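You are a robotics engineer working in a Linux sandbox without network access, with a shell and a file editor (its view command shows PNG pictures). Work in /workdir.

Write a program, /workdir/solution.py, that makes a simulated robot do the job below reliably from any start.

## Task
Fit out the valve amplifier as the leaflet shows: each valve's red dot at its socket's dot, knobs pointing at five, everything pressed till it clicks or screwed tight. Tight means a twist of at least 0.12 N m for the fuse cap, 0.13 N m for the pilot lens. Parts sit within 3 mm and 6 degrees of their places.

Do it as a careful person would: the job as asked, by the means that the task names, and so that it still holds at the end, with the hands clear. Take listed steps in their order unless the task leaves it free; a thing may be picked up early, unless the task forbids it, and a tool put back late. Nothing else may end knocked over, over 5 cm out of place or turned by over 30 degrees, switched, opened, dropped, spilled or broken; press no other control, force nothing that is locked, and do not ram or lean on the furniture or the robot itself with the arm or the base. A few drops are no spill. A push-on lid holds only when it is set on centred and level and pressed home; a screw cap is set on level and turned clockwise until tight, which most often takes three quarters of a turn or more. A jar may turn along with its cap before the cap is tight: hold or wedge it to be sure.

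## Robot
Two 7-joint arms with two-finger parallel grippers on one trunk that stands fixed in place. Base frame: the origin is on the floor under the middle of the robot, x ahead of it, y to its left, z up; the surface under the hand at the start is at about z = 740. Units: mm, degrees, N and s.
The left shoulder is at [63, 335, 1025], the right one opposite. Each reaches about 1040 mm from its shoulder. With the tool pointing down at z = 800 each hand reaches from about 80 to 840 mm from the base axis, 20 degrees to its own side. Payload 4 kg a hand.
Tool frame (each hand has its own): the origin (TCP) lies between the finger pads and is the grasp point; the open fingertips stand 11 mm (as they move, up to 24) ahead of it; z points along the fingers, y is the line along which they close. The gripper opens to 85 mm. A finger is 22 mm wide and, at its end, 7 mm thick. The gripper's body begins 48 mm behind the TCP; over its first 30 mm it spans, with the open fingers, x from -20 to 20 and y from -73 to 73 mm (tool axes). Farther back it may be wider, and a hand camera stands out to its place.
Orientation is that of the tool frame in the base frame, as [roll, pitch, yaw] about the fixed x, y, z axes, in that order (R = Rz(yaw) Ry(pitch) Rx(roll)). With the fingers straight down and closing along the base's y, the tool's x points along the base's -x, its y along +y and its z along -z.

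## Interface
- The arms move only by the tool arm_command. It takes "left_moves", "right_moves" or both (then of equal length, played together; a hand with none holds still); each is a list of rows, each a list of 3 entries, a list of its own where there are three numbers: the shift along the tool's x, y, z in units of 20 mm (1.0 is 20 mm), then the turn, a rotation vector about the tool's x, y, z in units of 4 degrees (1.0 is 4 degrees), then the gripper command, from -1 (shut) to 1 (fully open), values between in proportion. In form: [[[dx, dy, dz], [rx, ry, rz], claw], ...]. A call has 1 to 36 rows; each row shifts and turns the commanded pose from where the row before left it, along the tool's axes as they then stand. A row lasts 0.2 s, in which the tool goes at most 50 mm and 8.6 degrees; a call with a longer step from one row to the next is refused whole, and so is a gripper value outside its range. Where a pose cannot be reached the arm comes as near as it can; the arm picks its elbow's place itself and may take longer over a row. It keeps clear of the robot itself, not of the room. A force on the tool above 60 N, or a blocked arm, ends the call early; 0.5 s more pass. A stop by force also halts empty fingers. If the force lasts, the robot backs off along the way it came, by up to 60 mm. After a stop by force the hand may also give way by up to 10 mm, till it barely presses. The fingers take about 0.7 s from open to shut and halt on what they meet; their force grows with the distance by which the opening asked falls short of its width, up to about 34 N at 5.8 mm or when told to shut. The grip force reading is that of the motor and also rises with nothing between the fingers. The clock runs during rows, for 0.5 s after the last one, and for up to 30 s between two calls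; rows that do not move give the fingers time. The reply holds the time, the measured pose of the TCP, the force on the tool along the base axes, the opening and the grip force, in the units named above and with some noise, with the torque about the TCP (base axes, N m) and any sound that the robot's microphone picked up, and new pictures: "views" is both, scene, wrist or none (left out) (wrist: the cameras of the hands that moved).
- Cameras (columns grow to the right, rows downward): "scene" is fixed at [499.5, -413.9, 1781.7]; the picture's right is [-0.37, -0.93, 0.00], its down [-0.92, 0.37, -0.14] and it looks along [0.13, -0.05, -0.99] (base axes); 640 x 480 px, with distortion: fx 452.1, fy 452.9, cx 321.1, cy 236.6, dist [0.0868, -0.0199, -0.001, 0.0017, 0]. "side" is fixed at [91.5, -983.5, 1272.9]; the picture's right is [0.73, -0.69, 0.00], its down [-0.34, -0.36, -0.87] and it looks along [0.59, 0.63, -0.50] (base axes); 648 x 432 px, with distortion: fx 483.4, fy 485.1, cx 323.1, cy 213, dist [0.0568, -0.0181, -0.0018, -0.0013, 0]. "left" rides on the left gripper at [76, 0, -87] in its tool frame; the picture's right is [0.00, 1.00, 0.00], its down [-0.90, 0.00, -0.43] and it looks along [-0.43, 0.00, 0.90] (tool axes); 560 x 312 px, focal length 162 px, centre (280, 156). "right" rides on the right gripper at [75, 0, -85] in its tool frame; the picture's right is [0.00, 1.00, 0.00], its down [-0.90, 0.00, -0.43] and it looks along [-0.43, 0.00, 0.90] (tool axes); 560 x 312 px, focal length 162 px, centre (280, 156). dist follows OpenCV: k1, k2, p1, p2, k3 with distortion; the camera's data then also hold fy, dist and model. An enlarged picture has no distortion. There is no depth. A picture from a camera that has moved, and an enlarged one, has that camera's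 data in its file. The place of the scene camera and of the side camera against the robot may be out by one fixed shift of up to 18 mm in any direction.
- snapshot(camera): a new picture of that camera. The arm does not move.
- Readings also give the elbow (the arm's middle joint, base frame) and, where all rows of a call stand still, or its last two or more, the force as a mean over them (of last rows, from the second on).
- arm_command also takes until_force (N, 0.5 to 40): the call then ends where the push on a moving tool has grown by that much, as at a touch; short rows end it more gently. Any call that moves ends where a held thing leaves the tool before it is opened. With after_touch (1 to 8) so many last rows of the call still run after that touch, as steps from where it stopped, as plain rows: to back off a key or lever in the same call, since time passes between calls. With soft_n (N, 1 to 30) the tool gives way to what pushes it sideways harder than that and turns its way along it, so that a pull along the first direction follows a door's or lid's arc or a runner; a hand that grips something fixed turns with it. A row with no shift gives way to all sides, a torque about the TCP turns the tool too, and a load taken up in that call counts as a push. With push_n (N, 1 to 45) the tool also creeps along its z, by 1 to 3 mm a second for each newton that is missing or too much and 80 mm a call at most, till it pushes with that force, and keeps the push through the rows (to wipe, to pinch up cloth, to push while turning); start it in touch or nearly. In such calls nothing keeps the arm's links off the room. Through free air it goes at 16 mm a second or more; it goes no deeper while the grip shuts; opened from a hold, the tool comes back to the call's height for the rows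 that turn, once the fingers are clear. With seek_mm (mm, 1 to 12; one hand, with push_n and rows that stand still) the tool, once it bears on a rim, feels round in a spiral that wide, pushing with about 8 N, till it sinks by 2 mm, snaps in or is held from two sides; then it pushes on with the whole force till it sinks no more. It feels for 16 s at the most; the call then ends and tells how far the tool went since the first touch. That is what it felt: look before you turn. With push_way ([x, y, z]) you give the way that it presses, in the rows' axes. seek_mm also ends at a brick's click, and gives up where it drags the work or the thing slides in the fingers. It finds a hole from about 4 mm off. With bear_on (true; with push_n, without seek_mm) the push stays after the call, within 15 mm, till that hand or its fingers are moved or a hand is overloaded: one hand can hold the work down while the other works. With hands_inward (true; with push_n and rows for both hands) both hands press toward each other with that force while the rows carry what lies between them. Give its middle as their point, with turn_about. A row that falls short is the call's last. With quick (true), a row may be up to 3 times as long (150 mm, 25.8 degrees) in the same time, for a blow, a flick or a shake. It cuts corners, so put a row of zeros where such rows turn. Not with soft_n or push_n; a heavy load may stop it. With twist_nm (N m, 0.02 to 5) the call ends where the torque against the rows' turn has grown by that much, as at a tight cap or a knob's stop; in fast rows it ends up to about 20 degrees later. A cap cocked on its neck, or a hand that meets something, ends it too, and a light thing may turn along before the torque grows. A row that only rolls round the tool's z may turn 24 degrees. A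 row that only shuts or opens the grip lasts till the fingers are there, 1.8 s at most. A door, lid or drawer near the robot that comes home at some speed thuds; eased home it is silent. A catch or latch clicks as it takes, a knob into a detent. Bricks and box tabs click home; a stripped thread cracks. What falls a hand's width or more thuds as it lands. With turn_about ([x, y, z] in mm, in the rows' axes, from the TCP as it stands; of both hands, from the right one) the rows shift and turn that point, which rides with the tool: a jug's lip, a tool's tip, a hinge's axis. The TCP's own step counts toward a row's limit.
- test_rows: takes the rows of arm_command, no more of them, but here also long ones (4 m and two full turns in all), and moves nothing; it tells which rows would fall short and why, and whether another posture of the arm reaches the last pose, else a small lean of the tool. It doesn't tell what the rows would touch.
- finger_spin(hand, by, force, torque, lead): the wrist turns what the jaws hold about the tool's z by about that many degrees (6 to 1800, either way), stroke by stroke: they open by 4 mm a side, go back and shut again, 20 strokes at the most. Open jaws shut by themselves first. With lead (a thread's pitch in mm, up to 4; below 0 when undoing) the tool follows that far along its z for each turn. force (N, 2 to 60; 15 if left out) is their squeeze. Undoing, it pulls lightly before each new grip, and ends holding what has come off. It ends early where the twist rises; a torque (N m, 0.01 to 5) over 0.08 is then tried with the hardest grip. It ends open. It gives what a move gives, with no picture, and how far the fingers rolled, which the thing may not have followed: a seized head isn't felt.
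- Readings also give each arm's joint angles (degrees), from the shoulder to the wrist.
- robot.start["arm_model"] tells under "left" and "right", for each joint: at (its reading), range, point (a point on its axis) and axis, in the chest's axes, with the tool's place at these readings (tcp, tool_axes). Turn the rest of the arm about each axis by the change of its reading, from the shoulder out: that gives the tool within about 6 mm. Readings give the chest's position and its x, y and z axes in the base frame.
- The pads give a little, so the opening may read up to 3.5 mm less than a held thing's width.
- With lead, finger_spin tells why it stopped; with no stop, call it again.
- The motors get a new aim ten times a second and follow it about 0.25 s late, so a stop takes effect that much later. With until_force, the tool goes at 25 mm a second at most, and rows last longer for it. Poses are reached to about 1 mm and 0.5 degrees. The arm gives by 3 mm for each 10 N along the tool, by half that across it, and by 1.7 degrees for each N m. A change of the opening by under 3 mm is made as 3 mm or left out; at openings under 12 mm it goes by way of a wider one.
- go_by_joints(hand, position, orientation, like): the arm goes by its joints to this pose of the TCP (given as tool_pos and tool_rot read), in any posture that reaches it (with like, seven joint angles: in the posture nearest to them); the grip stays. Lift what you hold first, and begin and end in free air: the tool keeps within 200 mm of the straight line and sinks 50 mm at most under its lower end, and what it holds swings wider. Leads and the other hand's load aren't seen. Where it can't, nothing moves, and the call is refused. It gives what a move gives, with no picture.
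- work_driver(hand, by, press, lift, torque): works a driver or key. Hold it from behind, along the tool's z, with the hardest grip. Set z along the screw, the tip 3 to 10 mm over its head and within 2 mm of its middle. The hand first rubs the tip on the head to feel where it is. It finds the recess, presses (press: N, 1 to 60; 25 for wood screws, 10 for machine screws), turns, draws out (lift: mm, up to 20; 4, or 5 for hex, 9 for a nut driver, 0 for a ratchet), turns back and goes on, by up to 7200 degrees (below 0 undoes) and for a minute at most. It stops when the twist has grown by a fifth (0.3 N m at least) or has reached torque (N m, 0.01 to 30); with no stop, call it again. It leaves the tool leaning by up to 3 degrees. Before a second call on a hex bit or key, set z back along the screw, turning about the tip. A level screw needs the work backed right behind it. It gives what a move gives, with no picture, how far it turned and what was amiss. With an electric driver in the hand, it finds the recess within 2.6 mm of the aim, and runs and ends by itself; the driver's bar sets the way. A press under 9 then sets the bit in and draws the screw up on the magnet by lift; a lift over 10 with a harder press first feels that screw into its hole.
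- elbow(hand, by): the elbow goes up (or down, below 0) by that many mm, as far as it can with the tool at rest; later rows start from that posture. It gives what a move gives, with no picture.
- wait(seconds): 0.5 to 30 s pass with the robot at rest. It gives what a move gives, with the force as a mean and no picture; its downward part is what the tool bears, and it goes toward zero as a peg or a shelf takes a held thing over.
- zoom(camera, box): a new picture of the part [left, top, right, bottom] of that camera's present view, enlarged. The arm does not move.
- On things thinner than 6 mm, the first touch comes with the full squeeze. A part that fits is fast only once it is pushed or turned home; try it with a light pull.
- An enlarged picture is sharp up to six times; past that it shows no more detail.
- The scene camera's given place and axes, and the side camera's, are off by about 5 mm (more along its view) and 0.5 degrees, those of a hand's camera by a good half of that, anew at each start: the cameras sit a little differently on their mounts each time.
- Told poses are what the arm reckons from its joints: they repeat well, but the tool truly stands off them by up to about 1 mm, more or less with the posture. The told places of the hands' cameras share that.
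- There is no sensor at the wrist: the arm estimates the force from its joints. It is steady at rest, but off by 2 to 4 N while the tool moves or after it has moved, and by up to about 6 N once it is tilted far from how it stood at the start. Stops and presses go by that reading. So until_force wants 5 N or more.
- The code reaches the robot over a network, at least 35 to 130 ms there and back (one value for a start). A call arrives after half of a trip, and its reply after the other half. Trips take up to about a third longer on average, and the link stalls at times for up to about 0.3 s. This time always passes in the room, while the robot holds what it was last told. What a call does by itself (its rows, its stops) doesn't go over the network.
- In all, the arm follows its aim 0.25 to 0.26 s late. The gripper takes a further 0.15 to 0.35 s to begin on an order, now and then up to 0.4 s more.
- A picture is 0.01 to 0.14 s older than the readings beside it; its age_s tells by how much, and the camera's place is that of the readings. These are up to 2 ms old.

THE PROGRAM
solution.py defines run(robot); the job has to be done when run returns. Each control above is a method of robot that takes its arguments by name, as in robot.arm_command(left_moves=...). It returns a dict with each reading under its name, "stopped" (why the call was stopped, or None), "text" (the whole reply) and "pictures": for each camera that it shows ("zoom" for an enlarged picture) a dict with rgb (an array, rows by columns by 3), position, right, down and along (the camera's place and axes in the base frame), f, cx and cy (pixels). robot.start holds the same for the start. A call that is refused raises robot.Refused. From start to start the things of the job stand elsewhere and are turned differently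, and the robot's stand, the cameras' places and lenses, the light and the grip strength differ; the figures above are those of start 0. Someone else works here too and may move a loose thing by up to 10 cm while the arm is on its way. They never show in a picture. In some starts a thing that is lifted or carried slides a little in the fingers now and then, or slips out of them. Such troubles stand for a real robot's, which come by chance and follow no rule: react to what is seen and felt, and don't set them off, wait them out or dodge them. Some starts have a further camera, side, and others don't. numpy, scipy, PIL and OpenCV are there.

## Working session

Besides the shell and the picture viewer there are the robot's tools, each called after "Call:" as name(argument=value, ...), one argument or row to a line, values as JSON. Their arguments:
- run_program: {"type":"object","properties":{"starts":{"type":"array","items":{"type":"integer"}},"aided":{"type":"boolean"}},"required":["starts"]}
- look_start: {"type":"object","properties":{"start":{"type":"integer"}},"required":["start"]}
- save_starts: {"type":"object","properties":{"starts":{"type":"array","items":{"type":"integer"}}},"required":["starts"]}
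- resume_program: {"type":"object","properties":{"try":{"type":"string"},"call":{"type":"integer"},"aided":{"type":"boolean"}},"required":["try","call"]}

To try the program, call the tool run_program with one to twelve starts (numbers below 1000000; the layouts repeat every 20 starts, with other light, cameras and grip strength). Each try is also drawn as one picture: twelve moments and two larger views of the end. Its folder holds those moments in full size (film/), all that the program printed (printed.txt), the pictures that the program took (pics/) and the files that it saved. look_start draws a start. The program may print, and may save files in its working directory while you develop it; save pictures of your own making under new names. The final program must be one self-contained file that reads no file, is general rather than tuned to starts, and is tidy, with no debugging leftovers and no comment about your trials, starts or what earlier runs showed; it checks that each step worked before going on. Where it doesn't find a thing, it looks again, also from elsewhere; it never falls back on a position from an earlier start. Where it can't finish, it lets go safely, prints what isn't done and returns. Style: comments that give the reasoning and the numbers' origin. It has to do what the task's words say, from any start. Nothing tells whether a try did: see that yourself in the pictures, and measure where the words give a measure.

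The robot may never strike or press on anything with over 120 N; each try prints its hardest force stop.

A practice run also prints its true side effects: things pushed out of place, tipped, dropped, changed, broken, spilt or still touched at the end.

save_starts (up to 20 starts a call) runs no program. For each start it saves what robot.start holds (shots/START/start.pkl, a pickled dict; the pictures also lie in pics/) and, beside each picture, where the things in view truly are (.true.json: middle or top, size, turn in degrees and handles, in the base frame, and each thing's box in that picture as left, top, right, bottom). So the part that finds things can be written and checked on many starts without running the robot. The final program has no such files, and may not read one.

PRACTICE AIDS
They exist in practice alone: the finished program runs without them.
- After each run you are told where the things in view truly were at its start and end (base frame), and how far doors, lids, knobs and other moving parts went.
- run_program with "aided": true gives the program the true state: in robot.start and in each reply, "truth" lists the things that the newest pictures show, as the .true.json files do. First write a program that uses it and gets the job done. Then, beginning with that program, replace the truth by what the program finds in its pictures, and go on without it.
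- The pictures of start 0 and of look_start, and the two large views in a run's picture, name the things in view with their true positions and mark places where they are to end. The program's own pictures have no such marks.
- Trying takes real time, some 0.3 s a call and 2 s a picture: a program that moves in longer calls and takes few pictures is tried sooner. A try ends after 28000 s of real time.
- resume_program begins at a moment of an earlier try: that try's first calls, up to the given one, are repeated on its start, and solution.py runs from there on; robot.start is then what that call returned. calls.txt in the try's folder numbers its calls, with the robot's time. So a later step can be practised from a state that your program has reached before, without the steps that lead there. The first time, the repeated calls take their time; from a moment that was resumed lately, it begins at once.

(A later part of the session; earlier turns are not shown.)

```bash
cd /workdir; cat src/55_holds.py src/70_moving.py
```

```text
# ---------------------------------------------------------------- ways to hold a part

# width: between the pads. depths: of the fingertips below the top, the best first. home: the
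# foot's height over the plate when fitted. entry: how much higher it may first touch something.
# loose: how much higher it may rest when it is in its hole. push: the force that takes it
# home. ending: how one knows that it is there.
Handling = collections.namedtuple("Handling", "width depths home entry loose push ending")
HANDLING = {
    RECTIFIER: Handling(29, (34, 28, 22), 1.8, 12, 9, 30, "click"),
    POWER: Handling(31, (34, 28, 22), 1.8, 12, 9, 30, "click"),
    PREAMP: Handling(21, (28, 22, 17), 1.5, 14, 6, 22, "click"),
    CAN: Handling(29, (26, 20), 4.5, 54, 1.5, 22, "click"),
    KNOB: Handling(12, (9, 7), 4, 12, 2, 18, "click"),
    BULB: Handling(10.5, (11, 9), 0, 10, 1, 10, "depth"),
    FUSE: Handling(6.3, (8, 6), -11.5, 21, 11, 8, "depth"),
    CAP: Handling(19.5, (11,), 3.2, 19, 4, 6, "tight"),
    LENS: Handling(19, (18, 15), 3, 23, 6, 6, "tight"),
    RAIL: Handling(8, (14,), -19.5, 21, 19, 20, "depth"),
}
GAPS = (3.5, 6, 10)  # between each open finger and the part

# The tool's pose in the part's frame, the width between the pads, and the opening on the way there.
Hold = collections.namedtuple("Hold", "position axes width opening")


def way_in(axes):
    """The steepest direction, upward, that leaves the part midway between the fingers."""
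    return unit(UP - axes[..., 1] * axes[..., 2:, 1])


def rate_poses(positions, axes, width, arm, relief):
    """For each tool pose: what it costs to grip or let go there (infinite where the hand can't be),
    and the best opening."""
    costs, openings = np.full(positions.shape[:-1], np.inf), np.zeros(positions.shape[:-1])
    trial = arm.reaches(positions, axes) & arm.reaches(positions + 60 * UP, axes, 0.5) & (axes[..., 2, 2] < 0)
    trial[trial] = relief.room(hand_points(width), positions[trial], axes[trial]) > 0
    rise = 30 - relief.gaps(hand_points(width + 20), positions[trial], axes[trial], 10)  # on the way there
    trial[trial] = arm.reaches(positions[trial] + np.outer(rise, UP), axes[trial], 0)
    for gap in GAPS:
        points, room = hand_points(width, width + 2 * gap), np.zeros(trial.shape)
        room[trial] = relief.room(points, positions[trial], axes[trial])
        tilted = (room > 0) & (np.abs(axes[..., 2, 1]) > 0.1)
        room[tilted] = np.minimum(room[tilted], relief.room(points, positions[tilted] + 25 * way_in(axes[tilted]), axes[tilted]))
        # Things are placed to about a millimetre, so the first few millimetres of room count most.
        cost = 10 / np.maximum(room, 1e-9) + 8 / gap
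        better = (room > 0) & (cost < costs)
        costs[better], openings[better] = cost[better], width + 2 * gap
        trial &= room > 0
    for position, shunned_axes in arm.shunned:
        costs += 6 * (np.linalg.norm(positions - position, axis=-1) < 8) * (np.sum(axes * shunned_axes, (-2, -1)) > 2.9)
    return costs + np.abs(arm.wrist_joints(positions, axes)[3]) / 150, openings


class Holds:
    """A table of holds. The fingers' middle line runs through `points`, and the tips reach `past` them."""

    def __init__(self, width, axes, points, past, costs):
        self.width, self.axes, self.costs = width, axes, costs
        self.positions = points - axes[..., 2] * (fingertip(width) - past)[..., None]

    def rate(self, part, arm, relief):
        return rate_poses(part.at(self.positions), part.axes @ self.axes, self.width, arm, relief)

    def best(self, costs, openings):
        """The least cost, with the holds' own added, and its hold."""
        costs = costs + self.costs
        i = np.unravel_index(costs.argmin(), costs.shape)
        return costs[i], Hold(self.positions[i], self.axes[i], self.width, openings[i])


@functools.lru_cache(None)
def top_holds(shape):
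    """Holds of a standing part, a row for each heading. The closing line stays level, or the pads
    would tilt the part. A valve feels eight-sided, with a corner at its dot, and turns in the
    fingers unless it is held by two flats. A part that is screwed has to be on the tool's axis."""
    if shape is RAIL:
        return rail_holds()
    how = HANDLING[shape]
    headings = np.arange(22.5, 360, 45) if shape.dot else np.arange(0, 360, 15) if shape.turned else vec(0, 180)
    pitch, depth = grid((0, 8, -8, 12, -12, 16, -16, 20, -20, 26, -26, 34, -34, 44, -44), how.depths).T
    past = np.minimum(10, 0.4 * depth)
    return Holds(how.width, attitude(headings[:, None], pitch), np.outer(shape.length - depth + past, UP), past, np.abs(pitch) / 12 + (max(how.depths) - depth) / 10)


def sets_down(shape, hold, down):
    """Whether the hand, in this hold, stays above the bench when the part's direction `down` points down."""
    under = 0 if down[2] < -0.7 else shape.length if down[2] > 0.7 else shape.hull[:, 1].max()
    points = hand_points(hold.width, hold.width + 20)
    lowest = hold.position @ down + (points @ (hold.axes.T @ down) - 0.06 * np.minimum(points[:, 2], 0)).max()  # it may be 3 degrees off
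    return lowest < under - 1.5 and abs(hold.axes[:, 1] @ down) < 0.1


def underside(hold):
    """The direction across the part that points down when it is laid down from this hold."""
    return level(azimuth_of(hold.axes[:, 2]))


@functools.lru_cache(None)
def side_holds(shape, down):
    """Holds across a part that lies with its azimuth `down` toward the bench, or stands on its head
    (None). Pitch counts from its top. Those that let it be stood up at once cost least, then those
    that let it be laid down. A knob may be caught by its skirt or by its pointer."""
    width, length = 31 if shape is KNOB else round(2 * shape.radius, 1), shape.length
    spins, pitches = (range(0, 360, 20), (126, 135, 145, 160, 180)) if down is None else (down + vec(0, 15, -15, 30, -30), (45, 54, 62, 70, 80, 90, 105, 120, 135))
    spin, flip, pitch, share, past = grid(spins, (0, 180), pitches, (0.3, 0.42, 0.55, 0.68, 0.8), (8, 5, 2.5, 0.5, -2, -4.5, -7, -9.5)[:8 if length < 35 else 4]).T
    axes = attitude(spin + flip, np.where(flip, -pitch, pitch))
    # Only a corner of the pads, 22 mm wide, reaches round a thin part. They cover its axis between these two marks.
    sine, cosine, lean = np.sin(np.radians(pitch)) + 1e-9, np.abs(np.cos(np.radians(pitch))) + 1e-9, np.where(pitch < 90, 1, -1)
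    near, far, deep = np.maximum(-past / cosine, -11 / sine), np.minimum(11 / sine, 16), past * sine + 11 * cosine
    heights = share * length - lean * (near + far) / 2
    beyond = np.where(pitch < 90, length - heights, heights) * cosine + shape.radius * sine + past - fingertip(width)  # toward the palm
    on_skirt = share * length - (far - near) / 2 < (9 if shape is KNOB else length)
    fits = (deep > 0.4) & (beyond < 44) & on_skirt
    costs = np.abs(pitch - 65) / 20 + 6 * np.abs(share - 0.55) + np.minimum(np.exp(1 - past / 2.5), 2.5) + 1 / np.maximum(deep, 0.4)
    costs += 0 if down is None else np.abs(spin - down) / 15
    holds = Holds(width, axes[fits], np.outer(heights[fits], UP), past[fits], costs[fits])
    for i, hold in enumerate(Hold(*pose, width, 0) for pose in zip(holds.positions, holds.axes)):
        holds.costs[i] += 0 if sets_down(shape, hold, -UP) else 6 if sets_down(shape, hold, underside(hold)) else 12
    return holds


@functools.lru_cache(None)
def end_holds(shape, down):
    """Holds of a lying part by its two ends, for one that has no room beside it. The pads, 22 mm
    wide, may be off its middle."""
    flip, lean, off, past = grid((1, -1), (0, 10, -10, 20, -20, 32, -32, 45, -45), (0, 3, -3, 6, -6), (6, 3, 0.8)).T
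    closing, way = np.outer(flip, UP), level(down + lean)
    points = level(down + lean + 90) * off[:, None] + UP * shape.length / 2
    return Holds(shape.length, np.stack([np.cross(closing, way), closing, way], -1), points, past, 7 + np.abs(lean) / 20 + np.abs(off) / 3 + 3 / past)


@functools.lru_cache(None)
def rail_holds():
    """Holds of a rail by the middle of its bar, a row for each lean along it. The stand is so far off
    that the hand may have to lean across the bar as well; the first column doesn't."""
    flip, pitch = grid((0, 180), (10, 18, 26, 34)).T
    roll = np.array(sorted(range(-30, 31, 2), key=abs))
    axes = attitude(flip[:, None], pitch[:, None], roll)
    return Holds(8, axes, UP * 136 + 0 * axes[..., 2], np.full(axes.shape[:2], 15.0), pitch[:, None] / 20 + np.abs(roll) / 4)


def holds_for(part):
    if part.standing:
        return [top_holds(part.shape)]
    if part.inverted:
        return [side_holds(part.shape, None)]
    down = round(azimuth_of(-part.axes[2]))
    return [side_holds(part.shape, down)] + ([end_holds(part.shape, down)] if part.shape.length < 65 else [])
# ---------------------------------------------------------------- moving parts about


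SLIDE = 28  # a carried part may slide down between the pads by about this much before it is lost

# A move of the shut fingertips that shifts a part, and the part as it should then lie.
Stroke = collections.namedtuple("Stroke", "cost after start axes travel rolled")


def in_hand(shape, hold):
    """The part in the tool's frame."""
    return Thing(shape, -hold.position @ hold.axes, hold.axes.T)


def distance(one, other):
    """How far two readings of a part are apart at its ends, or at a knob's pointer."""
    ends = np.array([[0, 0, 0], UP * one.shape.length, [one.shape.radius * (not one.shape.turned), 0, 0]])
    return np.linalg.norm(one.at(ends) - other.at(ends), axis=1).max()


def knocked(part):
    """The part, marked as one that may now rest any way up."""
    part.upset = True
    return part


def grips(width, hold):
    """Whether the opening is that of the hold. The pads give, and a part is not as thick everywhere."""
    return 0.7 * hold.width - 1.5 < width < hold.width + 2.5


def tool_for(held, feet, axes):
    """The tool poses that bring the held part to these feet and axes."""
    tool_axes = axes @ held.axes.T
    return feet - tool_axes @ held.foot, tool_axes


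class Mover(Scout):
    def approach(self, part, position, axes, opening):
        """Brings the hand to just above the part. Someone may have moved the part meanwhile, so it
        is looked for from there; that view is a poor one, so a doubt is settled from farther up."""
        checked = part not in self.bench.parts(*KIT)
        while True:
            self.rise()
            self.arm.grip(opening)
            self.travel(position, axes)
            if checked:
                return
            view = self.arm.picture(part.middle, 3 * part.shape.size + 30)
            now = fit(part, [view], self.bench.things(part, self.bench.ledge), step=1, finest=0.5)
            if now.score > LEAST_SCORE and distance(now, part) < 3:
                return
            now, checked = self.examine(part), True
            if not now or distance(now, part) > 2:
                raise Trouble(f"the {part.shape.name} is no longer where it was", part)

    def grasp(self, part, hold):
        arm, axes = self.arm, part.axes @ hold.axes
        position, way = part.at(hold.position), way_in(axes)
        tips = position[2] + (fingers(round(hold.opening)).hull @ axes[2]).min()
        above = way * (part.at(part.shape.hull)[:, 2].max() + 8 - tips) / way[2]
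        arm.shunned.append((position, axes))  # till it has worked
        self.approach(part, position + above, axes, hold.opening)
        if not arm.follow([(position, axes)], 5, until_force=8):
            arm.go(position + above, axes)
            raise Trouble(f"the fingers met something on their way to the {part.shape.name}", knocked(part))
        if part.shape.radius < 6 and not part.standing:
            # There is no height to spare beside so thin a part: the fingers shut just clear of the bench.
            arm.feel(position - 5 * UP, 5)
            arm.go(arm.position + UP * (0.6 + 0.3 * max(arm.force[2], 0)), axes, 3)
        # The pads will centre the part along the closing line; across it, the hand's own error stays.
        held = in_hand(part.shape, hold).moved((position - arm.position) @ axes * [1, 0, 1])
        arm.grip(0)
        if not grips(arm.width, hold):
            arm.grip(hold.opening)
            raise Trouble(f"the fingers did not shut to the width of the {part.shape.name}", knocked(part))
        arm.shunned.pop()
        self.held, self.hold, self.taken = held, hold, part
        self.bench.replace(part)

    def carried(self):
        """The held part in the base frame."""
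        return Thing(self.held.shape, self.arm.position + self.arm.axes @ self.held.foot, self.arm.axes @ self.held.axes)

    def let_go(self, opening):
        self.arm.grip(opening)
        self.arm.aim, self.held = (self.arm.position, self.arm.axes), None
        self.rise()

    def ways_down(self):
        """The attitudes in which the held part can be put down, and their costs. Best is stood up and
        facing as it has to in the end, then lying across the arm's line, then as it was taken."""
        shape, hold, taken, yaws = self.held.shape, self.hold, self.taken, np.arange(0, 360, 15.0)
        ways = [(taken.axes, 8)] if not taken.standing else []
        if taken.standing or sets_down(shape, hold, -UP):
            ways.append((np.eye(3), np.abs(wrap(yaws - 180 * bool(shape.dot))) / 40 * bool(taken.standing and (shape.dot or not shape.turned))))
        if not taken.standing and sets_down(shape, hold, underside(hold)):
            ways.append((turn([0, 1, 0], 90 + shape.droop) @ turn(UP, -azimuth_of(underside(hold))), 4))
        attitudes = np.array([turn(UP, yaw) @ axes for axes, _ in ways for yaw in yaws])
        across = np.abs(np.abs(wrap(azimuth_of(attitudes[:, :, 2].T) + 30)) - 105) / 30 * (np.abs(attitudes[:, 2, 2]) < 0.7)
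        return attitudes, np.concatenate([cost + 0 * yaws for _, cost in ways]) + across

    def put_down(self):
        """Sets the held part down on a free spot near the robot."""
        arm, bench, shape, relief = self.arm, self.bench, self.held.shape, self.relief()
        attitudes, costs = self.ways_down()
        spots = bench.chassis.at(np.insert(grid(np.arange(-420, -110, 25), np.arange(-480, 230, 25)), 2, -PLATE, 1))
        reach = shape.radius + 28 if attitudes[costs.argmin(), 2, 2] > 0.7 else shape.size + 25
        disc = np.concatenate([level(np.arange(0, 360, 15)) * r for r in np.arange(0, reach, 10)])
        spots = spots[relief.under(spots[:, None] + disc, 10).max(1) < bench.level + 1]
        # The arm is at its most nimble about 450 mm from the shoulder.
        spots = spots[np.argsort(np.linalg.norm(spots[:, :2] - arm.shoulder[:2] - (390, -230), axis=1))]
        feet = np.array([resting(shape, 0 * UP, axes).foot for axes in attitudes])
        best = np.inf, None, None
        for spot in spots[::3][:25]:
            positions, axes = tool_for(self.held, spot + feet, attitudes)
            # The bench itself is found by touch, so 2 mm of its margin are waived.
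            found, openings = rate_poses(positions + 2 * UP, axes, self.hold.width, arm, relief)
            found[~arm.reaches(positions + 150 * UP, axes, 0.5)] = np.inf  # the way there leads over the other parts
            i = np.argmin(found + costs)
            best = min(best, (found[i] + costs[i], Thing(shape, spot + feet[i], attitudes[i]), openings[i]), key=lambda b: b[0])
            if best[0] < costs.min() + 4.5:
                break
        cost, part, opening = best
        if not np.isfinite(cost):
            raise Trouble(f"there is no room to put the {shape.name} down")
        position, axes = tool_for(self.held, part.foot, part.axes)
        self.travel(position + SLIDE * UP, axes)
        if not arm.feel(position - SLIDE * UP, 5) or not grips(arm.width, self.hold):
            raise Trouble(f"the {shape.name} did not come down on the bench")
        part.upset = self.taken.upset
        bench.loose.append(part)
        self.let_go(opening)
        if not self.verify(part):
            raise Trouble(f"the {shape.name} did not stay where it was put", knocked(part))

    def restage(self, part, hold):
        """Moves a part to where it is easier to take."""
        self.grasp(part, hold)
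        self.put_down()

    def easiest_hold(self, part, relief):
        return min((holds.best(*holds.rate(part, self.arm, relief)) for holds in holds_for(part)), key=lambda b: b[0])

    def strokes(self, part):
        """Ways to shift a thing with the shut fingertips. A lying part is pushed by an end, along itself
        or along a wall that it will line up with, or is rolled under them, by half of their travel. A
        holder may be moved once, by two thirds of the 50 mm that the task allows."""
        bench, along, load = self.bench, azimuth_of(part.axes[:, 2]), [part]
        if part.shape in HOLDERS:
            moves = [(part.yaw + side, 32, False) for side in range(0, 360, 90) if part.shape not in self.shifted]
            load += [t for t in bench.parts(*KIT) if covers(part, t.middle[None])[0]]
        elif part.standing:
            moves = [(way, length, False) for way in range(0, 360, 45) for length in (20, 40)]
        else:
            ways = [along, along + 180] + [wall.yaw + a for wall in [bench.chassis, *bench.parts(*HOLDERS)] for a in range(0, 360, 90)
                                           if covers(wall, part.middle[None], 40)[0] and 3 < abs(wrap(2 * (wall.yaw + a - along))) / 2 < 30]
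            moves = [(along + side, 16, True) for side in (90, -90)] + list(itertools.product(ways, (30, 55, 85, 120), [False]))
        whole, without = self.relief(), self.relief(*load)
        firm = self.relief(*load, *[t for t in bench.parts(*KIT) if not t.standing])
        for way, length, rolled in moves:
            skew = 0 if rolled or part.standing else wrap(2 * (way - along)) / 2
            lined_up = part.moved(0, turn(UP, skew))
            slim = 1 if part.shape in HOLDERS else 0.5
            core = lined_up.at(part.shape.hull[::5] * [slim, slim, 0.9] + [0, 0, 0.05 * part.shape.length])
            path = core + level(way) * np.arange(10, length + 5, 5)[:, None, None]
            if not (firm.under(path, 1) > path[..., 2] + 1).any():
                crowded = (without.under(path, 1) > path[..., 2] + 1).any()
                if crowded and level(way) @ bench.chassis.axes[:, 0] > -0.5:
                    continue  # other parts may only be pushed along toward the open front of the bench
                cost, start, axes, travel = self.best_stroke(part, way, length, rolled, without if rolled else whole, firm)
                if np.isfinite(cost):
                    after = lined_up.moved(travel / 2 if rolled else level(way) * length)
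                    yield Stroke(cost + length / 60 + 4 * crowded, after, start, axes, travel, rolled)

    def best_stroke(self, part, way, length, rolled, first, later):
        """The cost, start, axes and travel of the hand, between the reliefs at the start and later on."""
        skews, asides = ([0], [0]) if rolled or part.standing else ((0, 25, -25), (0, 4, -4, 8, -8))
        asides = (0, 10, -10, 20, -20, 30, -30) if part.shape in HOLDERS else asides
        heading, skew, pitch, roll, aside = grid(range(0, 360, 90), skews, (0, 12, -12, 24, -24), (0, 12, -12, 24, -24), asides).T
        axes, hull, forward = attitude(way + heading + skew, pitch, roll), part.at(part.shape.hull), level(way)
        corners = np.concatenate([finger.corners for finger in fingers(0).solids[::6]]) @ axes.transpose(0, 2, 1)
        costs = (np.abs(pitch) + np.abs(roll) + np.abs(skew)) / 15 + np.abs(aside) / 4
        if rolled:
            costs[np.abs(axes[:, :, 2] @ forward) > 0.05] = np.inf  # their underside, or an edge of it, has to run level
            travel = 1.4 * np.abs(axes[:, :, :2].transpose(0, 2, 1) @ forward) @ [22, 15]
            starts = part.middle - axes[:, :, 2] * fingertip(0) - forward * travel[:, None] / 4
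            starts[:, 2] = part.middle[2] + HANDLING[part.shape].width / 2 - corners[..., 2].min(1)
        else:
            travel = np.full(len(axes), length + 4.0)
            starts = min(part.foot, part.top, key=lambda end: end @ forward) - axes[:, :, 2] * fingertip(0) + np.outer(aside, level(way + 90))
            starts -= forward * (((corners + starts[:, None]) @ forward).max(1) - (hull @ forward).min() + 4)[:, None]
            starts[:, 2] = hull[:, 2].min() + 4 - corners[..., 2].min(1)
        shares = np.linspace(0, 1, length // 15 + 3)
        for share in shares:
            left = np.flatnonzero(np.isfinite(costs))
            positions = starts[left] + forward * share * travel[left, None]
            room = (later if share else first).room(hand_points(0), positions, axes[left])
            room *= self.arm.reaches(positions, axes[left]) & self.arm.reaches(positions + 50 * UP, axes[left], 0.5)
            costs[left] += np.where(room > 0, 4 / np.maximum(room, 1) / len(shares), np.inf)
        i = costs.argmin()
        return costs[i], starts[i], axes[i], forward * travel[i]

    def nudge(self, part, stroke):
        arm, (_, after, start, axes, travel, rolled) = self.arm, stroke
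        self.approach(part, start + UP * (10 if rolled else 45), axes, 0)
        touched = arm.feel(start - 9 * UP * rolled)
        if touched and rolled:
            arm.follow([(arm.position + travel, axes)], 4, push_n=5, push_way=(axes.T @ -UP).tolist())
        elif not touched and not rolled:
            arm.follow([(start + travel, axes)], 5, until_force=12)
            self.shifted.add(part.shape)
            arm.go(arm.position - 3 * unit(travel))
        arm.go(arm.position + 30 * UP)
        self.bench.replace(part, after)
        self.rise()
        after.upset = part.upset
        self.look_again([after])
```

```bash
cd /workdir; cat src/80_fitting.py src/90_run.py; cat exp/job.py; cat dev/t52.py
```

```text
# ---------------------------------------------------------------- the job

# The leaflet's steps 2 to 8. The middle valves come last: the fingers need least room there.
STEPS = [(RECTIFIER, OCTAL_SOCKETS[0]), (POWER, OCTAL_SOCKETS[2]), (POWER, OCTAL_SOCKETS[1]),
         *[(PREAMP, p) for p in NOVAL_SOCKETS], *[(CAN, p) for p in NOVAL_SOCKETS],
         (BULB, PILOT_HOLDER), (FUSE, FUSE_HOLDER), (LENS, PILOT_HOLDER), (CAP, FUSE_HOLDER), *[(KNOB, p) for p in SHAFTS],
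         *[(RAIL, p) for p in RAIL_PLACES]]
PATIENCE = 6000  # s; the job takes about a third of that


class Fitter(Mover):
    def home_of(self, shape, place):
        """The sockets' dots are toward the front; a knob's five is toward the rear."""
        chassis = self.bench.chassis
        return upright(shape, chassis.at(vec(*place, HANDLING[shape].home)), chassis.yaw + 180 * bool(shape.dot))

    def plan(self, home):
        """The next move toward fitting a part: a function and its arguments."""
        strays = [part for part in self.bench.parts(*KIT) if covers(self.bench.chassis, part.middle[None])[0]]
        if strays:
            cost, hold = self.easiest_hold(strays[0], self.relief(strays[0]))
            return self.make_room(strays[:1], (cost, self.restage, strays[0], hold))
        if home.shape is RAIL:
            return self.plan_rail(home)
        shape, holds, moves = home.shape, top_holds(home.shape), []
        seat_costs = holds.rate(home, self.arm, self.relief())[0]
        if HANDLING[shape].ending == "tight":
            seat_costs[holds.axes[..., 2, 2] > -0.999] = np.inf
        if shape.turned and not shape.dot:
            seat_costs = seat_costs.min(0)
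        for part in self.bench.parts(shape):
            if part.standing:
                costs, openings = holds.rate(part, self.arm, self.relief(part))
                cost, hold = holds.best(costs + seat_costs, openings)
                moves.append((cost, self.install, part, hold, home))
                cost, hold = holds.best(costs, openings)
            else:
                cost, hold = self.easiest_hold(part, self.relief(part))
            moves.append((cost + 12, self.restage, part, hold))
        cost, *move = min(moves, key=lambda m: m[0])
        return move if cost < 30 else self.make_room(self.bench.parts(shape), (cost - 12, *move))

    def plan_rail(self, home):
        """The stand slides a little when a rail is drawn, so the rails are looked at afresh."""
        holds, moves = rail_holds(), []
        seat_costs = np.minimum(*[holds.rate(home.moved(0, turn(UP, a)), self.arm, self.relief())[0][:, :1] for a in (0, 180)])
        for old in self.bench.parts(RAIL):
            rail = self.verify(old)
            if not rail:
                raise Trouble("a guard rail is no longer where it was", old)
            costs, openings = holds.rate(rail, self.arm, self.relief(rail))
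            moves.append((*holds.best(costs + seat_costs, openings), rail))
        cost, hold, rail = min(moves, key=lambda m: m[0], default=(np.inf, None, None))
        if not np.isfinite(cost):
            raise Trouble("the fingers can't get at a guard rail")
        return self.install, rail, hold, home

    def draw_rail(self):
        """Out of the stand's 16 mm holes, the bar settles between the pads: the legs swing in line
        with the fingers, but for the last 0.8 degrees."""
        self.arm.go(self.arm.aim[0] + 30 * UP, step=5)
        foot = self.carried().foot
        roll = angles_of(self.hold.axes)[2]
        swing = turn(self.hold.axes.T @ level(angles_of(self.hold.axes)[0]), roll - np.clip(roll, -0.8, 0.8))
        bar = self.held.at(UP * 136)
        self.held = Thing(RAIL, bar + swing @ (self.held.foot - bar), swing @ self.held.axes)
        self.arm.go(self.arm.aim[0] + 1.3 * (foot - self.carried().foot) * [1, 1, 0], step=10)  # away from the ledge behind

    def prospect(self, part, before, after):
        """What it would cost to take the part, once a thing has been shifted. If there is no hold yet, the
        less of the bench round it is taken up by holders and chassis, or by the rails' side, the better."""
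        bench = self.bench
        if before is part:
            # It may not line up as planned, and may get back to a place that has proved bad.
            poses, things = [after, Thing(part.shape, part.foot + after.middle - part.middle, part.axes)], bench.things(part)
            if any(distance(after, dead_end) < 12 for dead_end in self.dead_ends):
                return 70
        else:
            poses, things = [part], [after, *bench.things(part, before)]
        relief = Relief(bench.level, things, bench.clutter)
        around = poses[0].middle + np.insert(grid(*[np.arange(-60, 61, 10)] * 2), 2, 0, 1)
        taken = np.any([covers(t, around) for t in things if t.shape not in KIT] + [bench.chassis.local(around)[:, 0] > 0], 0)
        return min(max(self.easiest_hold(pose, relief)[0] for pose in poses), 40 + 30 * taken.mean())

    def make_room(self, parts, fallback):
        """Shifts one of the parts, if none has a good hold; or else a holder beside it, or takes a
        neighbour out of its way."""
        moves = [fallback]
        for part in parts if fallback[0] > 18 else []:
            for stroke in sorted(self.strokes(part), key=lambda s: s.cost):
                moves.append((stroke.cost + self.prospect(part, part, stroke.after), self.nudge, part, stroke))
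                if moves[-1][0] < 16:
                    break
            self.dead_ends.append(part)
        if min(m[0] for m in moves) > 25:
            for part, holder in itertools.product(parts, self.bench.parts(*HOLDERS)):
                for stroke in self.strokes(holder) if covers(holder, part.middle[None], 45)[0] else []:
                    if not covers(stroke.after, part.middle[None], 30)[0]:
                        moves.append((stroke.cost + self.prospect(part, holder, stroke.after), self.nudge, holder, stroke))
            for part, other in itertools.product(parts, self.bench.parts(*KIT)):
                if other is not part and other.shape not in (RAIL, FUSE) and np.linalg.norm((other.middle - part.middle)[:2]) < 110:
                    cost, hold = self.easiest_hold(other, self.relief(other))
                    moves.append((cost + min(self.easiest_hold(part, self.relief(part, other))[0], 60), self.restage, other, hold))
        cost, *move = min(moves, key=lambda m: m[0])
        if not np.isfinite(cost):
            raise Trouble(f"the fingers can't get at the {parts[0].shape.name}")
        return move

    def install(self, part, hold, home):
        arm, how = self.arm, HANDLING[part.shape]
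        self.grasp(part, hold)
        if part.shape is RAIL:
            self.draw_rail()
        same_every = 180 if part.shape is RAIL else 15 if part.shape.turned and not part.shape.dot else 360
        attitudes = np.array([turn(UP, a) @ home.axes for a in range(0, 360, same_every)])
        positions, axes = tool_for(self.held, home.foot, attitudes)
        costs, openings = rate_poses(positions, axes, hold.width, arm, self.relief())
        i = costs.argmin()
        self.travel(positions[i] + UP * (how.entry + SLIDE), axes[i])
        self.insert(positions[i], axes[i], how)
        self.bench.fitted.append(home)
        self.let_go(openings[i] or hold.opening)
        self.set_right(home)
        return True

    def insert(self, position, axes, how):
        """Takes the held part from above its place to its home. The holes leave about 0.6 mm of play,
        so a part often lands on the rim. It feels for its hole lightly: a firm push there would tilt it."""
        arm, name = self.arm, self.held.shape.name
        arm.clicked = False
        if arm.follow([(position + UP * (how.entry + 4), axes)], 5, until_force=8):
            arm.feel(position - 3 * UP)
        elif self.held.shape not in (RAIL, FUSE):  # those two would not stand on the bench to be taken afresh
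            raise Trouble(f"the {name} touches too early, so it has slid in the fingers")
        if how.ending == "tight":
            return self.screw(position)
        if self.held.shape is RAIL:
            self.probe(position, axes)
        for reach in (2, 4):
            if arm.position[2] > position[2] + how.loose + 2 and not arm.clicked:
                arm.press(8, seek_mm=reach)
                self.ease_off(position, axes)
        if arm.position[2] > position[2] + how.loose + 5.5:
            raise Trouble(f"the {name} does not find its hole")
        for options in ({"soft_n": 2}, {"seek_mm": 2}, {}):
            if not arm.clicked:
                arm.press(how.push, **options)
                self.ease_off(position, axes)
            if arm.clicked or how.ending == "depth":
                return
        raise Trouble(f"the {name} does not click home")

    def probe(self, position, axes):
        """Finds a rail's holes. Dragged, its long legs would stick and swing, so it is lifted and set
        down again and again, each time at the likeliest spot not yet tried. One degree of swing
        about the bar is 2.4 mm at the tips, so the doubt is mostly across the rail."""
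        arm, rim = self.arm, self.arm.position[2]
        spots = np.insert(grid(np.arange(-5, 5.1, 0.4), np.arange(-10, 10.1, 0.4)), 2, 0, 1)
        chance = (1 + np.sum((spots / [1, 2, 1]) ** 2, 1)) ** -1.5
        spots = position + spots @ self.bench.chassis.axes.T
        for _ in range(90):
            if arm.position[2] < max(rim - 5, position[2] + 15):  # on the plate it is 19.5 mm short of home
                return arm.feel(position - 3 * UP)
            chance *= 1 - 0.9 * np.exp(-np.sum((spots - arm.position)[:, :2] ** 2, 1) ** 2)
            spot = vec(*spots[chance.argmax(), :2], rim)
            arm.follow([(vec(*arm.position[:2], rim + 4), axes), (spot + 4 * UP, axes)], 5)
            arm.feel(spot - 8 * UP)
        raise Trouble("the guard rail does not find its holes")

    def ease_off(self, position, axes):
        """Takes the push off (the arm gives 3 mm for 10 N), and the sideways drift that came with it."""
        arm = self.arm
        arm.go(vec(*position[:2], arm.position[2] + 0.3 * max(arm.force[2] - 4, 0)), axes, 3)

    def screw(self, position):
        """The part is let go on its thread and taken anew a little higher: that makes up for a slide in
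        the fingers, and keeps the knuckles above the transformer as they come round. It is tightened to
        0.2 N m, half as much again as the task asks."""
        arm = self.arm
        arm.grip(self.hold.width + 9)
        arm.go(position + 5.5 * UP, step=5)
        for _ in range(4):
            arm.read(self.robot.finger_spin(hand="right", by=720, force=15, torque=0.2, lead=1))
            arm.aim = arm.position, arm.axes
            if np.linalg.norm((arm.position - position)[:2]) > 3:
                break
            if "rose to the torque" in arm.stopped:
                return
        raise Trouble(f"the {self.held.shape.name} did not come tight")

    def inspect(self, home):
        """The fitted part as a close picture shows it, or None. Its foot can only be in its place, so a
        shift of its top is a lean."""
        self.arm.opening = 85
        shape, chassis = home.shape, self.bench.chassis
        if shape.dot:
            socket_dot = min(chassis.at(SOCKET_DOTS), key=lambda dot: np.linalg.norm(dot - home.at(vec(25, 0, 0))))
            found = seated(home, socket_dot, self.close_look(home, home.yaw + vec(0, 15, -15)))
            if found:
                return found
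        views, others = [self.close_look(home)], [chassis] + [t for t in self.bench.fitted if not covers(home, t.foot[None])[0]]
        found = fit(home, views, others)
        if found.score < LEAST_SCORE - 0.15 or np.linalg.norm(found.foot - home.foot) > 8:
            return None
        if shape.dot:
            return with_dot(found, views, others)
        lean = (found.foot - home.foot) / shape.length * (shape.length > 50)
        return Thing(shape, found.foot - lean * shape.length, Rotation.from_rotvec(np.cross(UP, lean)).as_matrix() @ found.axes)

    def set_right(self, home):
        """Turns and straightens a fitted part till it is within two thirds of what the task allows."""
        for _ in range(4):
            found = self.inspect(home)
            if not found:
                self.bench.fitted.remove(home)
                raise Trouble(f"the {home.shape.name} is not in its place", knocked(home.moved(0)))
            turned = np.degrees(Rotation.from_matrix(found.axes @ home.axes.T).magnitude())
            if home.shape.length < 35 and home.shape is not KNOB or turned < 4 and np.linalg.norm(found.middle - home.middle) < 2:
                return
            holds = top_holds(home.shape)
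            costs, openings = holds.rate(found, self.arm, self.relief(home))
            cost, hold = holds.best(costs + holds.rate(home, self.arm, self.relief(home))[0], openings)
            if not np.isfinite(cost):
                return
            self.grasp(found, hold)
            self.arm.go(*tool_for(self.held, home.foot, home.axes), 1)
            self.let_go(hold.opening)

    def fit_part(self, home):
        """Makes move after move till the part is home. A hitch is put right before the next move; two
        whole searches that find no such part end the attempt."""
        trouble, searches = None, 0
        for _ in range(16):
            if self.arm.clock > PATIENCE:
                break
            try:
                if trouble:
                    self.recover(trouble)
                trouble = None
                while not self.bench.parts(home.shape) and searches < 2:
                    searches += 1
                    self.look_again([], [home.shape])
                if not self.bench.parts(home.shape):
                    break
                move, *arguments = self.plan(home)
                if move(*arguments):
                    return
            except Trouble as new_trouble:
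                trouble = new_trouble
        raise trouble or Trouble(f"no {home.shape.name} could be {'fitted' if self.bench.parts(home.shape) else 'found'}")

    def recover(self, trouble):
        """Puts down what is still held; if that doesn't settle where everything is, looks again."""
        arm, lost = self.arm, list(trouble.lost)
        try:
            if self.held and grips(arm.width, self.hold):
                return self.put_down()
        except Trouble as next_trouble:
            lost += next_trouble.lost
        if self.held:
            lost.append(knocked(self.carried()))
            self.let_go(arm.width + 7)
        self.rise()
        # With nothing lost, the plan has failed for what is known of the parts in the way: it is measured anew.
        self.look_again(lost or [t for t in self.bench.parts(*KIT) if t.upset])

    def retire(self):
        """Puts down what is still held and lifts the hand clear."""
        try:
            if self.held:
                self.recover(Trouble("a part is still in the hand"))
            self.travel(self.arm.nimble + 50 * UP, attitude(-20, 10))
        except Trouble as trouble:
            print(f"The hand stays where it is: {trouble}.")
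def park_left_arm(robot):
    """The left hand starts over the bench; it goes up and out to its own side."""
    start = robot.start
    axes = Rotation.from_euler("xyz", start["left_tool_rot"], degrees=True).as_matrix()
    step = axes.T @ (vec(380, 480, 1080) - start["left_tool_pos"]) / 16
    robot.arm_command(left_moves=[[(step / 20).tolist(), [0, 0, 0], 1]] * 16, views="none")


def run(robot):
    fitter, left = Fitter(robot), list(STEPS)
    try:
        park_left_arm(robot)
        fitter.take_stock(fitter.find_chassis())
        while left:
            fitter.fit_part(fitter.home_of(*left[0]))
            left.pop(0)
    except (Trouble, robot.Refused) as trouble:
        print(f"Stopped: {trouble}. Not fitted: {', '.join(shape.name for shape, _ in left)}.")
    fitter.retire()
trace(Scout,'examine','look_again'); trace(Mover,'grasp','put_down','nudge','restage'); trace(Fitter,'install','inspect','recover','make_room','fit_part')
_fp=Fitter.fit_part
def fit_part(s,h): _fp(s,h); save(s,'ck_%d.pkl'%DEV.calls)
Fitter.fit_part=fit_part
_ts=Scout.take_stock
def take_stock(s,*a):
    _ts(s,*a); say('STOCK missing',{k.name:s.bench.missing(k) for k in {**HOLDERS,**KIT} if s.bench.missing(k)}); save(s,'ck_%d.pkl'%DEV.calls)
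Scout.take_stock=take_stock
def spy(s):
    if not DEV.truth or not s.held: return
    DEV.snapshot(camera='right'); c=s.carried(); T=[x for x in DEV.truth if x['name'][-4:]==c.shape.name[-4:] and np.linalg.norm(vec(*x['centre'])-c.middle)<40]
    say('INHAND',c.shape.name,'A',angles_of(s.arm.axes),'w',s.arm.width,[(vec(*x['centre'])-c.middle,x['yaw'],x['tilt']) for x in T],'yaw %.0f'%c.yaw)
    DEV.known[:]=[o for o in DEV.known if np.linalg.norm(vec(*o['centre'])-c.middle)>40 or o['name'][-4:]!=c.shape.name[-4:]]
_tv=Scout.travel
def travel(s,*a): _tv(s,*a); spy(s)
Scout.travel=travel
_run=run
def run(robot):
    DEV.__init__(robot); r=open('/workdir/dev/resume.txt').read().split(); DEV.verbose='v' in r
    try:
        if robot.start['clock']>0:
            J=restore('/workdir/runs/%s/ck_%s.pkl'%tuple(r[:2])); J=J[0] if isinstance(J,tuple) else J; DEV.calls=int(r[1]); J.__class__=Fitter; J.arm.clicked=False
            for s in STEPS[len(J.bench.fitted):]: J.fit_part(J.home_of(*s))
        else: _run(DEV)
    except Exception: say('CRASH',traceback.format_exc()[-900:]); print('CRASH')
from kit import *
A=Arm(FakeRobot(13))
for l in open(glob.glob(f'/workdir/runs/{sys.argv[1]}*/elbow.txt')[0]):
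    w=l.split(); x=np.array(w[2:],float)
    if int(sys.argv[2])<=int(w[0])<=int(sys.argv[3]): print(w[0],w[1][:3],x[:3].round(),x[3:6].round(),'E',x[6:9].round(),'q',x[9:].round(),'model',np.round(A.wrist_joints(x[:3],attitude(*x[3:6]))[1:]))
```

```bash
cd /workdir; cat exp/dev.py; ls runs | tail -30; python3 dev/t52.py 047_start213 100 140 2>&1 | head -60; grep -il "leant\|hardest press" runs/*/* 2>/dev/null | head
```

```text
import pickle,time,os,sys,traceback,io
np.set_printoptions(precision=1,suppress=True,linewidth=220)
T0=time.time(); LIMIT=2700
def say(*a): print('%4d %3d'%(time.time()-T0,DEV.calls),*a,file=open('log.txt','a'))
SHAPES={v.name:v for v in list(globals().values()) if isinstance(v,Shape)}
class Pk(pickle.Pickler):
    def persistent_id(s,o):
        if isinstance(o,Shape) and SHAPES.get(o.name) is o: return o.name
        if o is Hold: return '#Hold'
        if isinstance(o,Rb): return '#robot'
        if isinstance(o,Relief): return '#none'
    def reducer_override(s,o):
        if type(o).__module__==Thing.__module__ and not isinstance(o,(type,tuple)) and hasattr(o,'__dict__') and not callable(o):
            d=dict(o.__dict__)
            if isinstance(o,Picture): d['layers']=None; d.pop('tone',None)
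            if 'reliefs' in d: d['reliefs']={}
            return (eval,('__import__("builtins").DEVNEW("%s")'%type(o).__name__,),d)
        return NotImplemented
class Un(pickle.Unpickler):
    def persistent_load(s,k): return DEV if k=='#robot' else Hold if k=='#Hold' else None if k=='#none' else SHAPES[k]
import builtins; builtins.DEVNEW=lambda n:object.__new__(globals()[n])
def save(o,name):
    with open(name,'wb') as f: Pk(f).dump(o)
def restore(name): return Un(open(name,'rb')).load()
class Rb:
    calls=0; truth=[]; known=[]; pics=0; verbose=False
    def __init__(s,robot): s.robot=robot; s.start=robot.start
    def __getattr__(s,n):
        f=getattr(s.robot,n)
        if not callable(f) or isinstance(f,type): return f
        def g(**k):
            if time.time()-T0>LIMIT: raise TimeoutError
            r=f(**k); s.calls+=1
            if r.get('truth'):
                s.truth=r['truth']
                for x in s.truth:
                    m=[o for o in s.known if o['name']==x['name'] and np.linalg.norm(vec(*o['centre'])-x['centre'])<18]
                    if m:
                        o=m[0]
                        if np.linalg.norm(vec(*o['centre'])-x['centre'])>1.5 or abs(o['tilt']-x['tilt'])>=3 or (x['tilt']<45 and x['name'][-4:] in('alve','knob','rail') and abs(wrap(o['yaw']-x['yaw']))>=3):
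                            say('MOVED',x['name'],o['centre'],o['yaw'],o['tilt'],'->',x['centre'],x['yaw'],x['tilt']); o.update(x)
                    else: s.known.append(dict(x))
            if 'right_tool_pos' in r:
                print(s.calls,n,*r['right_tool_pos'],*angles_of(Rotation.from_euler('xyz',r['right_tool_rot'],degrees=True).as_matrix()).round(1),*r['right_elbow'],*r['right_joint angles'],file=open('elbow.txt','a'))
                extra=[l for l in r['text'].split('\n') if not l.startswith(('left_','right_','clock','chest','right joints allow','left joints allow','truth'))]
                opts={a:b for a,b in k.items() if a not in('right_moves','left_moves','views','push_way','like')}
                if s.verbose or opts or r['stopped'] or 'heard' in r['text']:
                    say('     ',n[:6],opts,np.array(r['right_tool_pos']),'F',np.array(r['right_force']),'w',r['right_width'],[e[:110] for e in extra if e])
            return r
        return g
DEV=Rb.__new__(Rb)
def desc(t):
    if t is None: return None
    s='%s %s %s s%.2f'%(t.shape.name,t.middle,'yaw%.1f'%t.yaw if t.standing else 'L%.0f'%azimuth_of(t.axes[:,2]),t.score)
    T=[x for x in DEV.truth if np.linalg.norm(vec(*x['centre'])-t.middle)<25 and x['name'][-4:]==t.shape.name[-4:]]
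    return s+''.join(' [T %s %s y%s t%s]'%('',(vec(*x['centre'])-t.middle),x['yaw'],x['tilt']) for x in T)
def show(x):
    if isinstance(x,Thing): return desc(x)
    if isinstance(x,Picture): return 'pic'
    if isinstance(x,Shape): return x.name
    if isinstance(x,(list,tuple)): return '('+', '.join(str(show(y)) for y in x[:8])+')'
    if isinstance(x,np.ndarray) and x.shape==(3,3): return 'A%s'%angles_of(x)
    if isinstance(x,np.ndarray) and x.size>12: return 'arr'
    if isinstance(x,float): return '%.2f'%x
    return x
def trace(cls,*names):
    for n in names:
        def mk(f,n):
            def g(self,*a,**k):
                say('>',n,*map(show,a))
                try: r=f(self,*a,**k)
                except Trouble as e: say('!',n,e); raise
                if r is not None: say('<',n,show(r))
                return r
            return g
        if hasattr(cls,n): setattr(cls,n,mk(getattr(cls,n),n))
def park(robot):
    s=robot.start; R=Rotation.from_euler('xyz',s['left_tool_rot'],degrees=True).as_matrix()
    robot.arm_command(left_moves=[[list(map(float,R.T@(vec(380,480,1080)-s['left_tool_pos'])/16/20)),[0,0,0],1]]*16,views='none')
039_start167
039_start168
039_start169
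040_start181
040_start182
040_start183
040_start186
041_start191
041_start192
041_start196
041_start197
042_start211
042_start212
042_start213
042_start216
043_start211
044_start211
045_start211
046_start211
047_start211
047_start213
047_start216
047_start217
048_start220
048_start221
048_start222
048_start223
049_start213
050_start213
051_start213
Traceback (most recent call last):
  File "/workdir/dev/t52.py", line 3, in <module>
    for l in open(glob.glob(f'/workdir/runs/{sys.argv[1]}*/elbow.txt')[0]):
                  ~~~~~~~~~~~~~~~~~~~~~~~~~~~~~~~~~~~~~~~~~~~~~~~~~~~~^^^
IndexError: list index out of range
runs/030_start180/solution.py
runs/031_start180/solution.py
runs/032_start180/solution.py
runs/033_start180/solution.py
runs/034_start180/solution.py
runs/035_start180/solution.py
runs/036_start180/solution.py
runs/037_start163/solution.py
runs/037_start165/solution.py
runs/038_start163/solution.py
```

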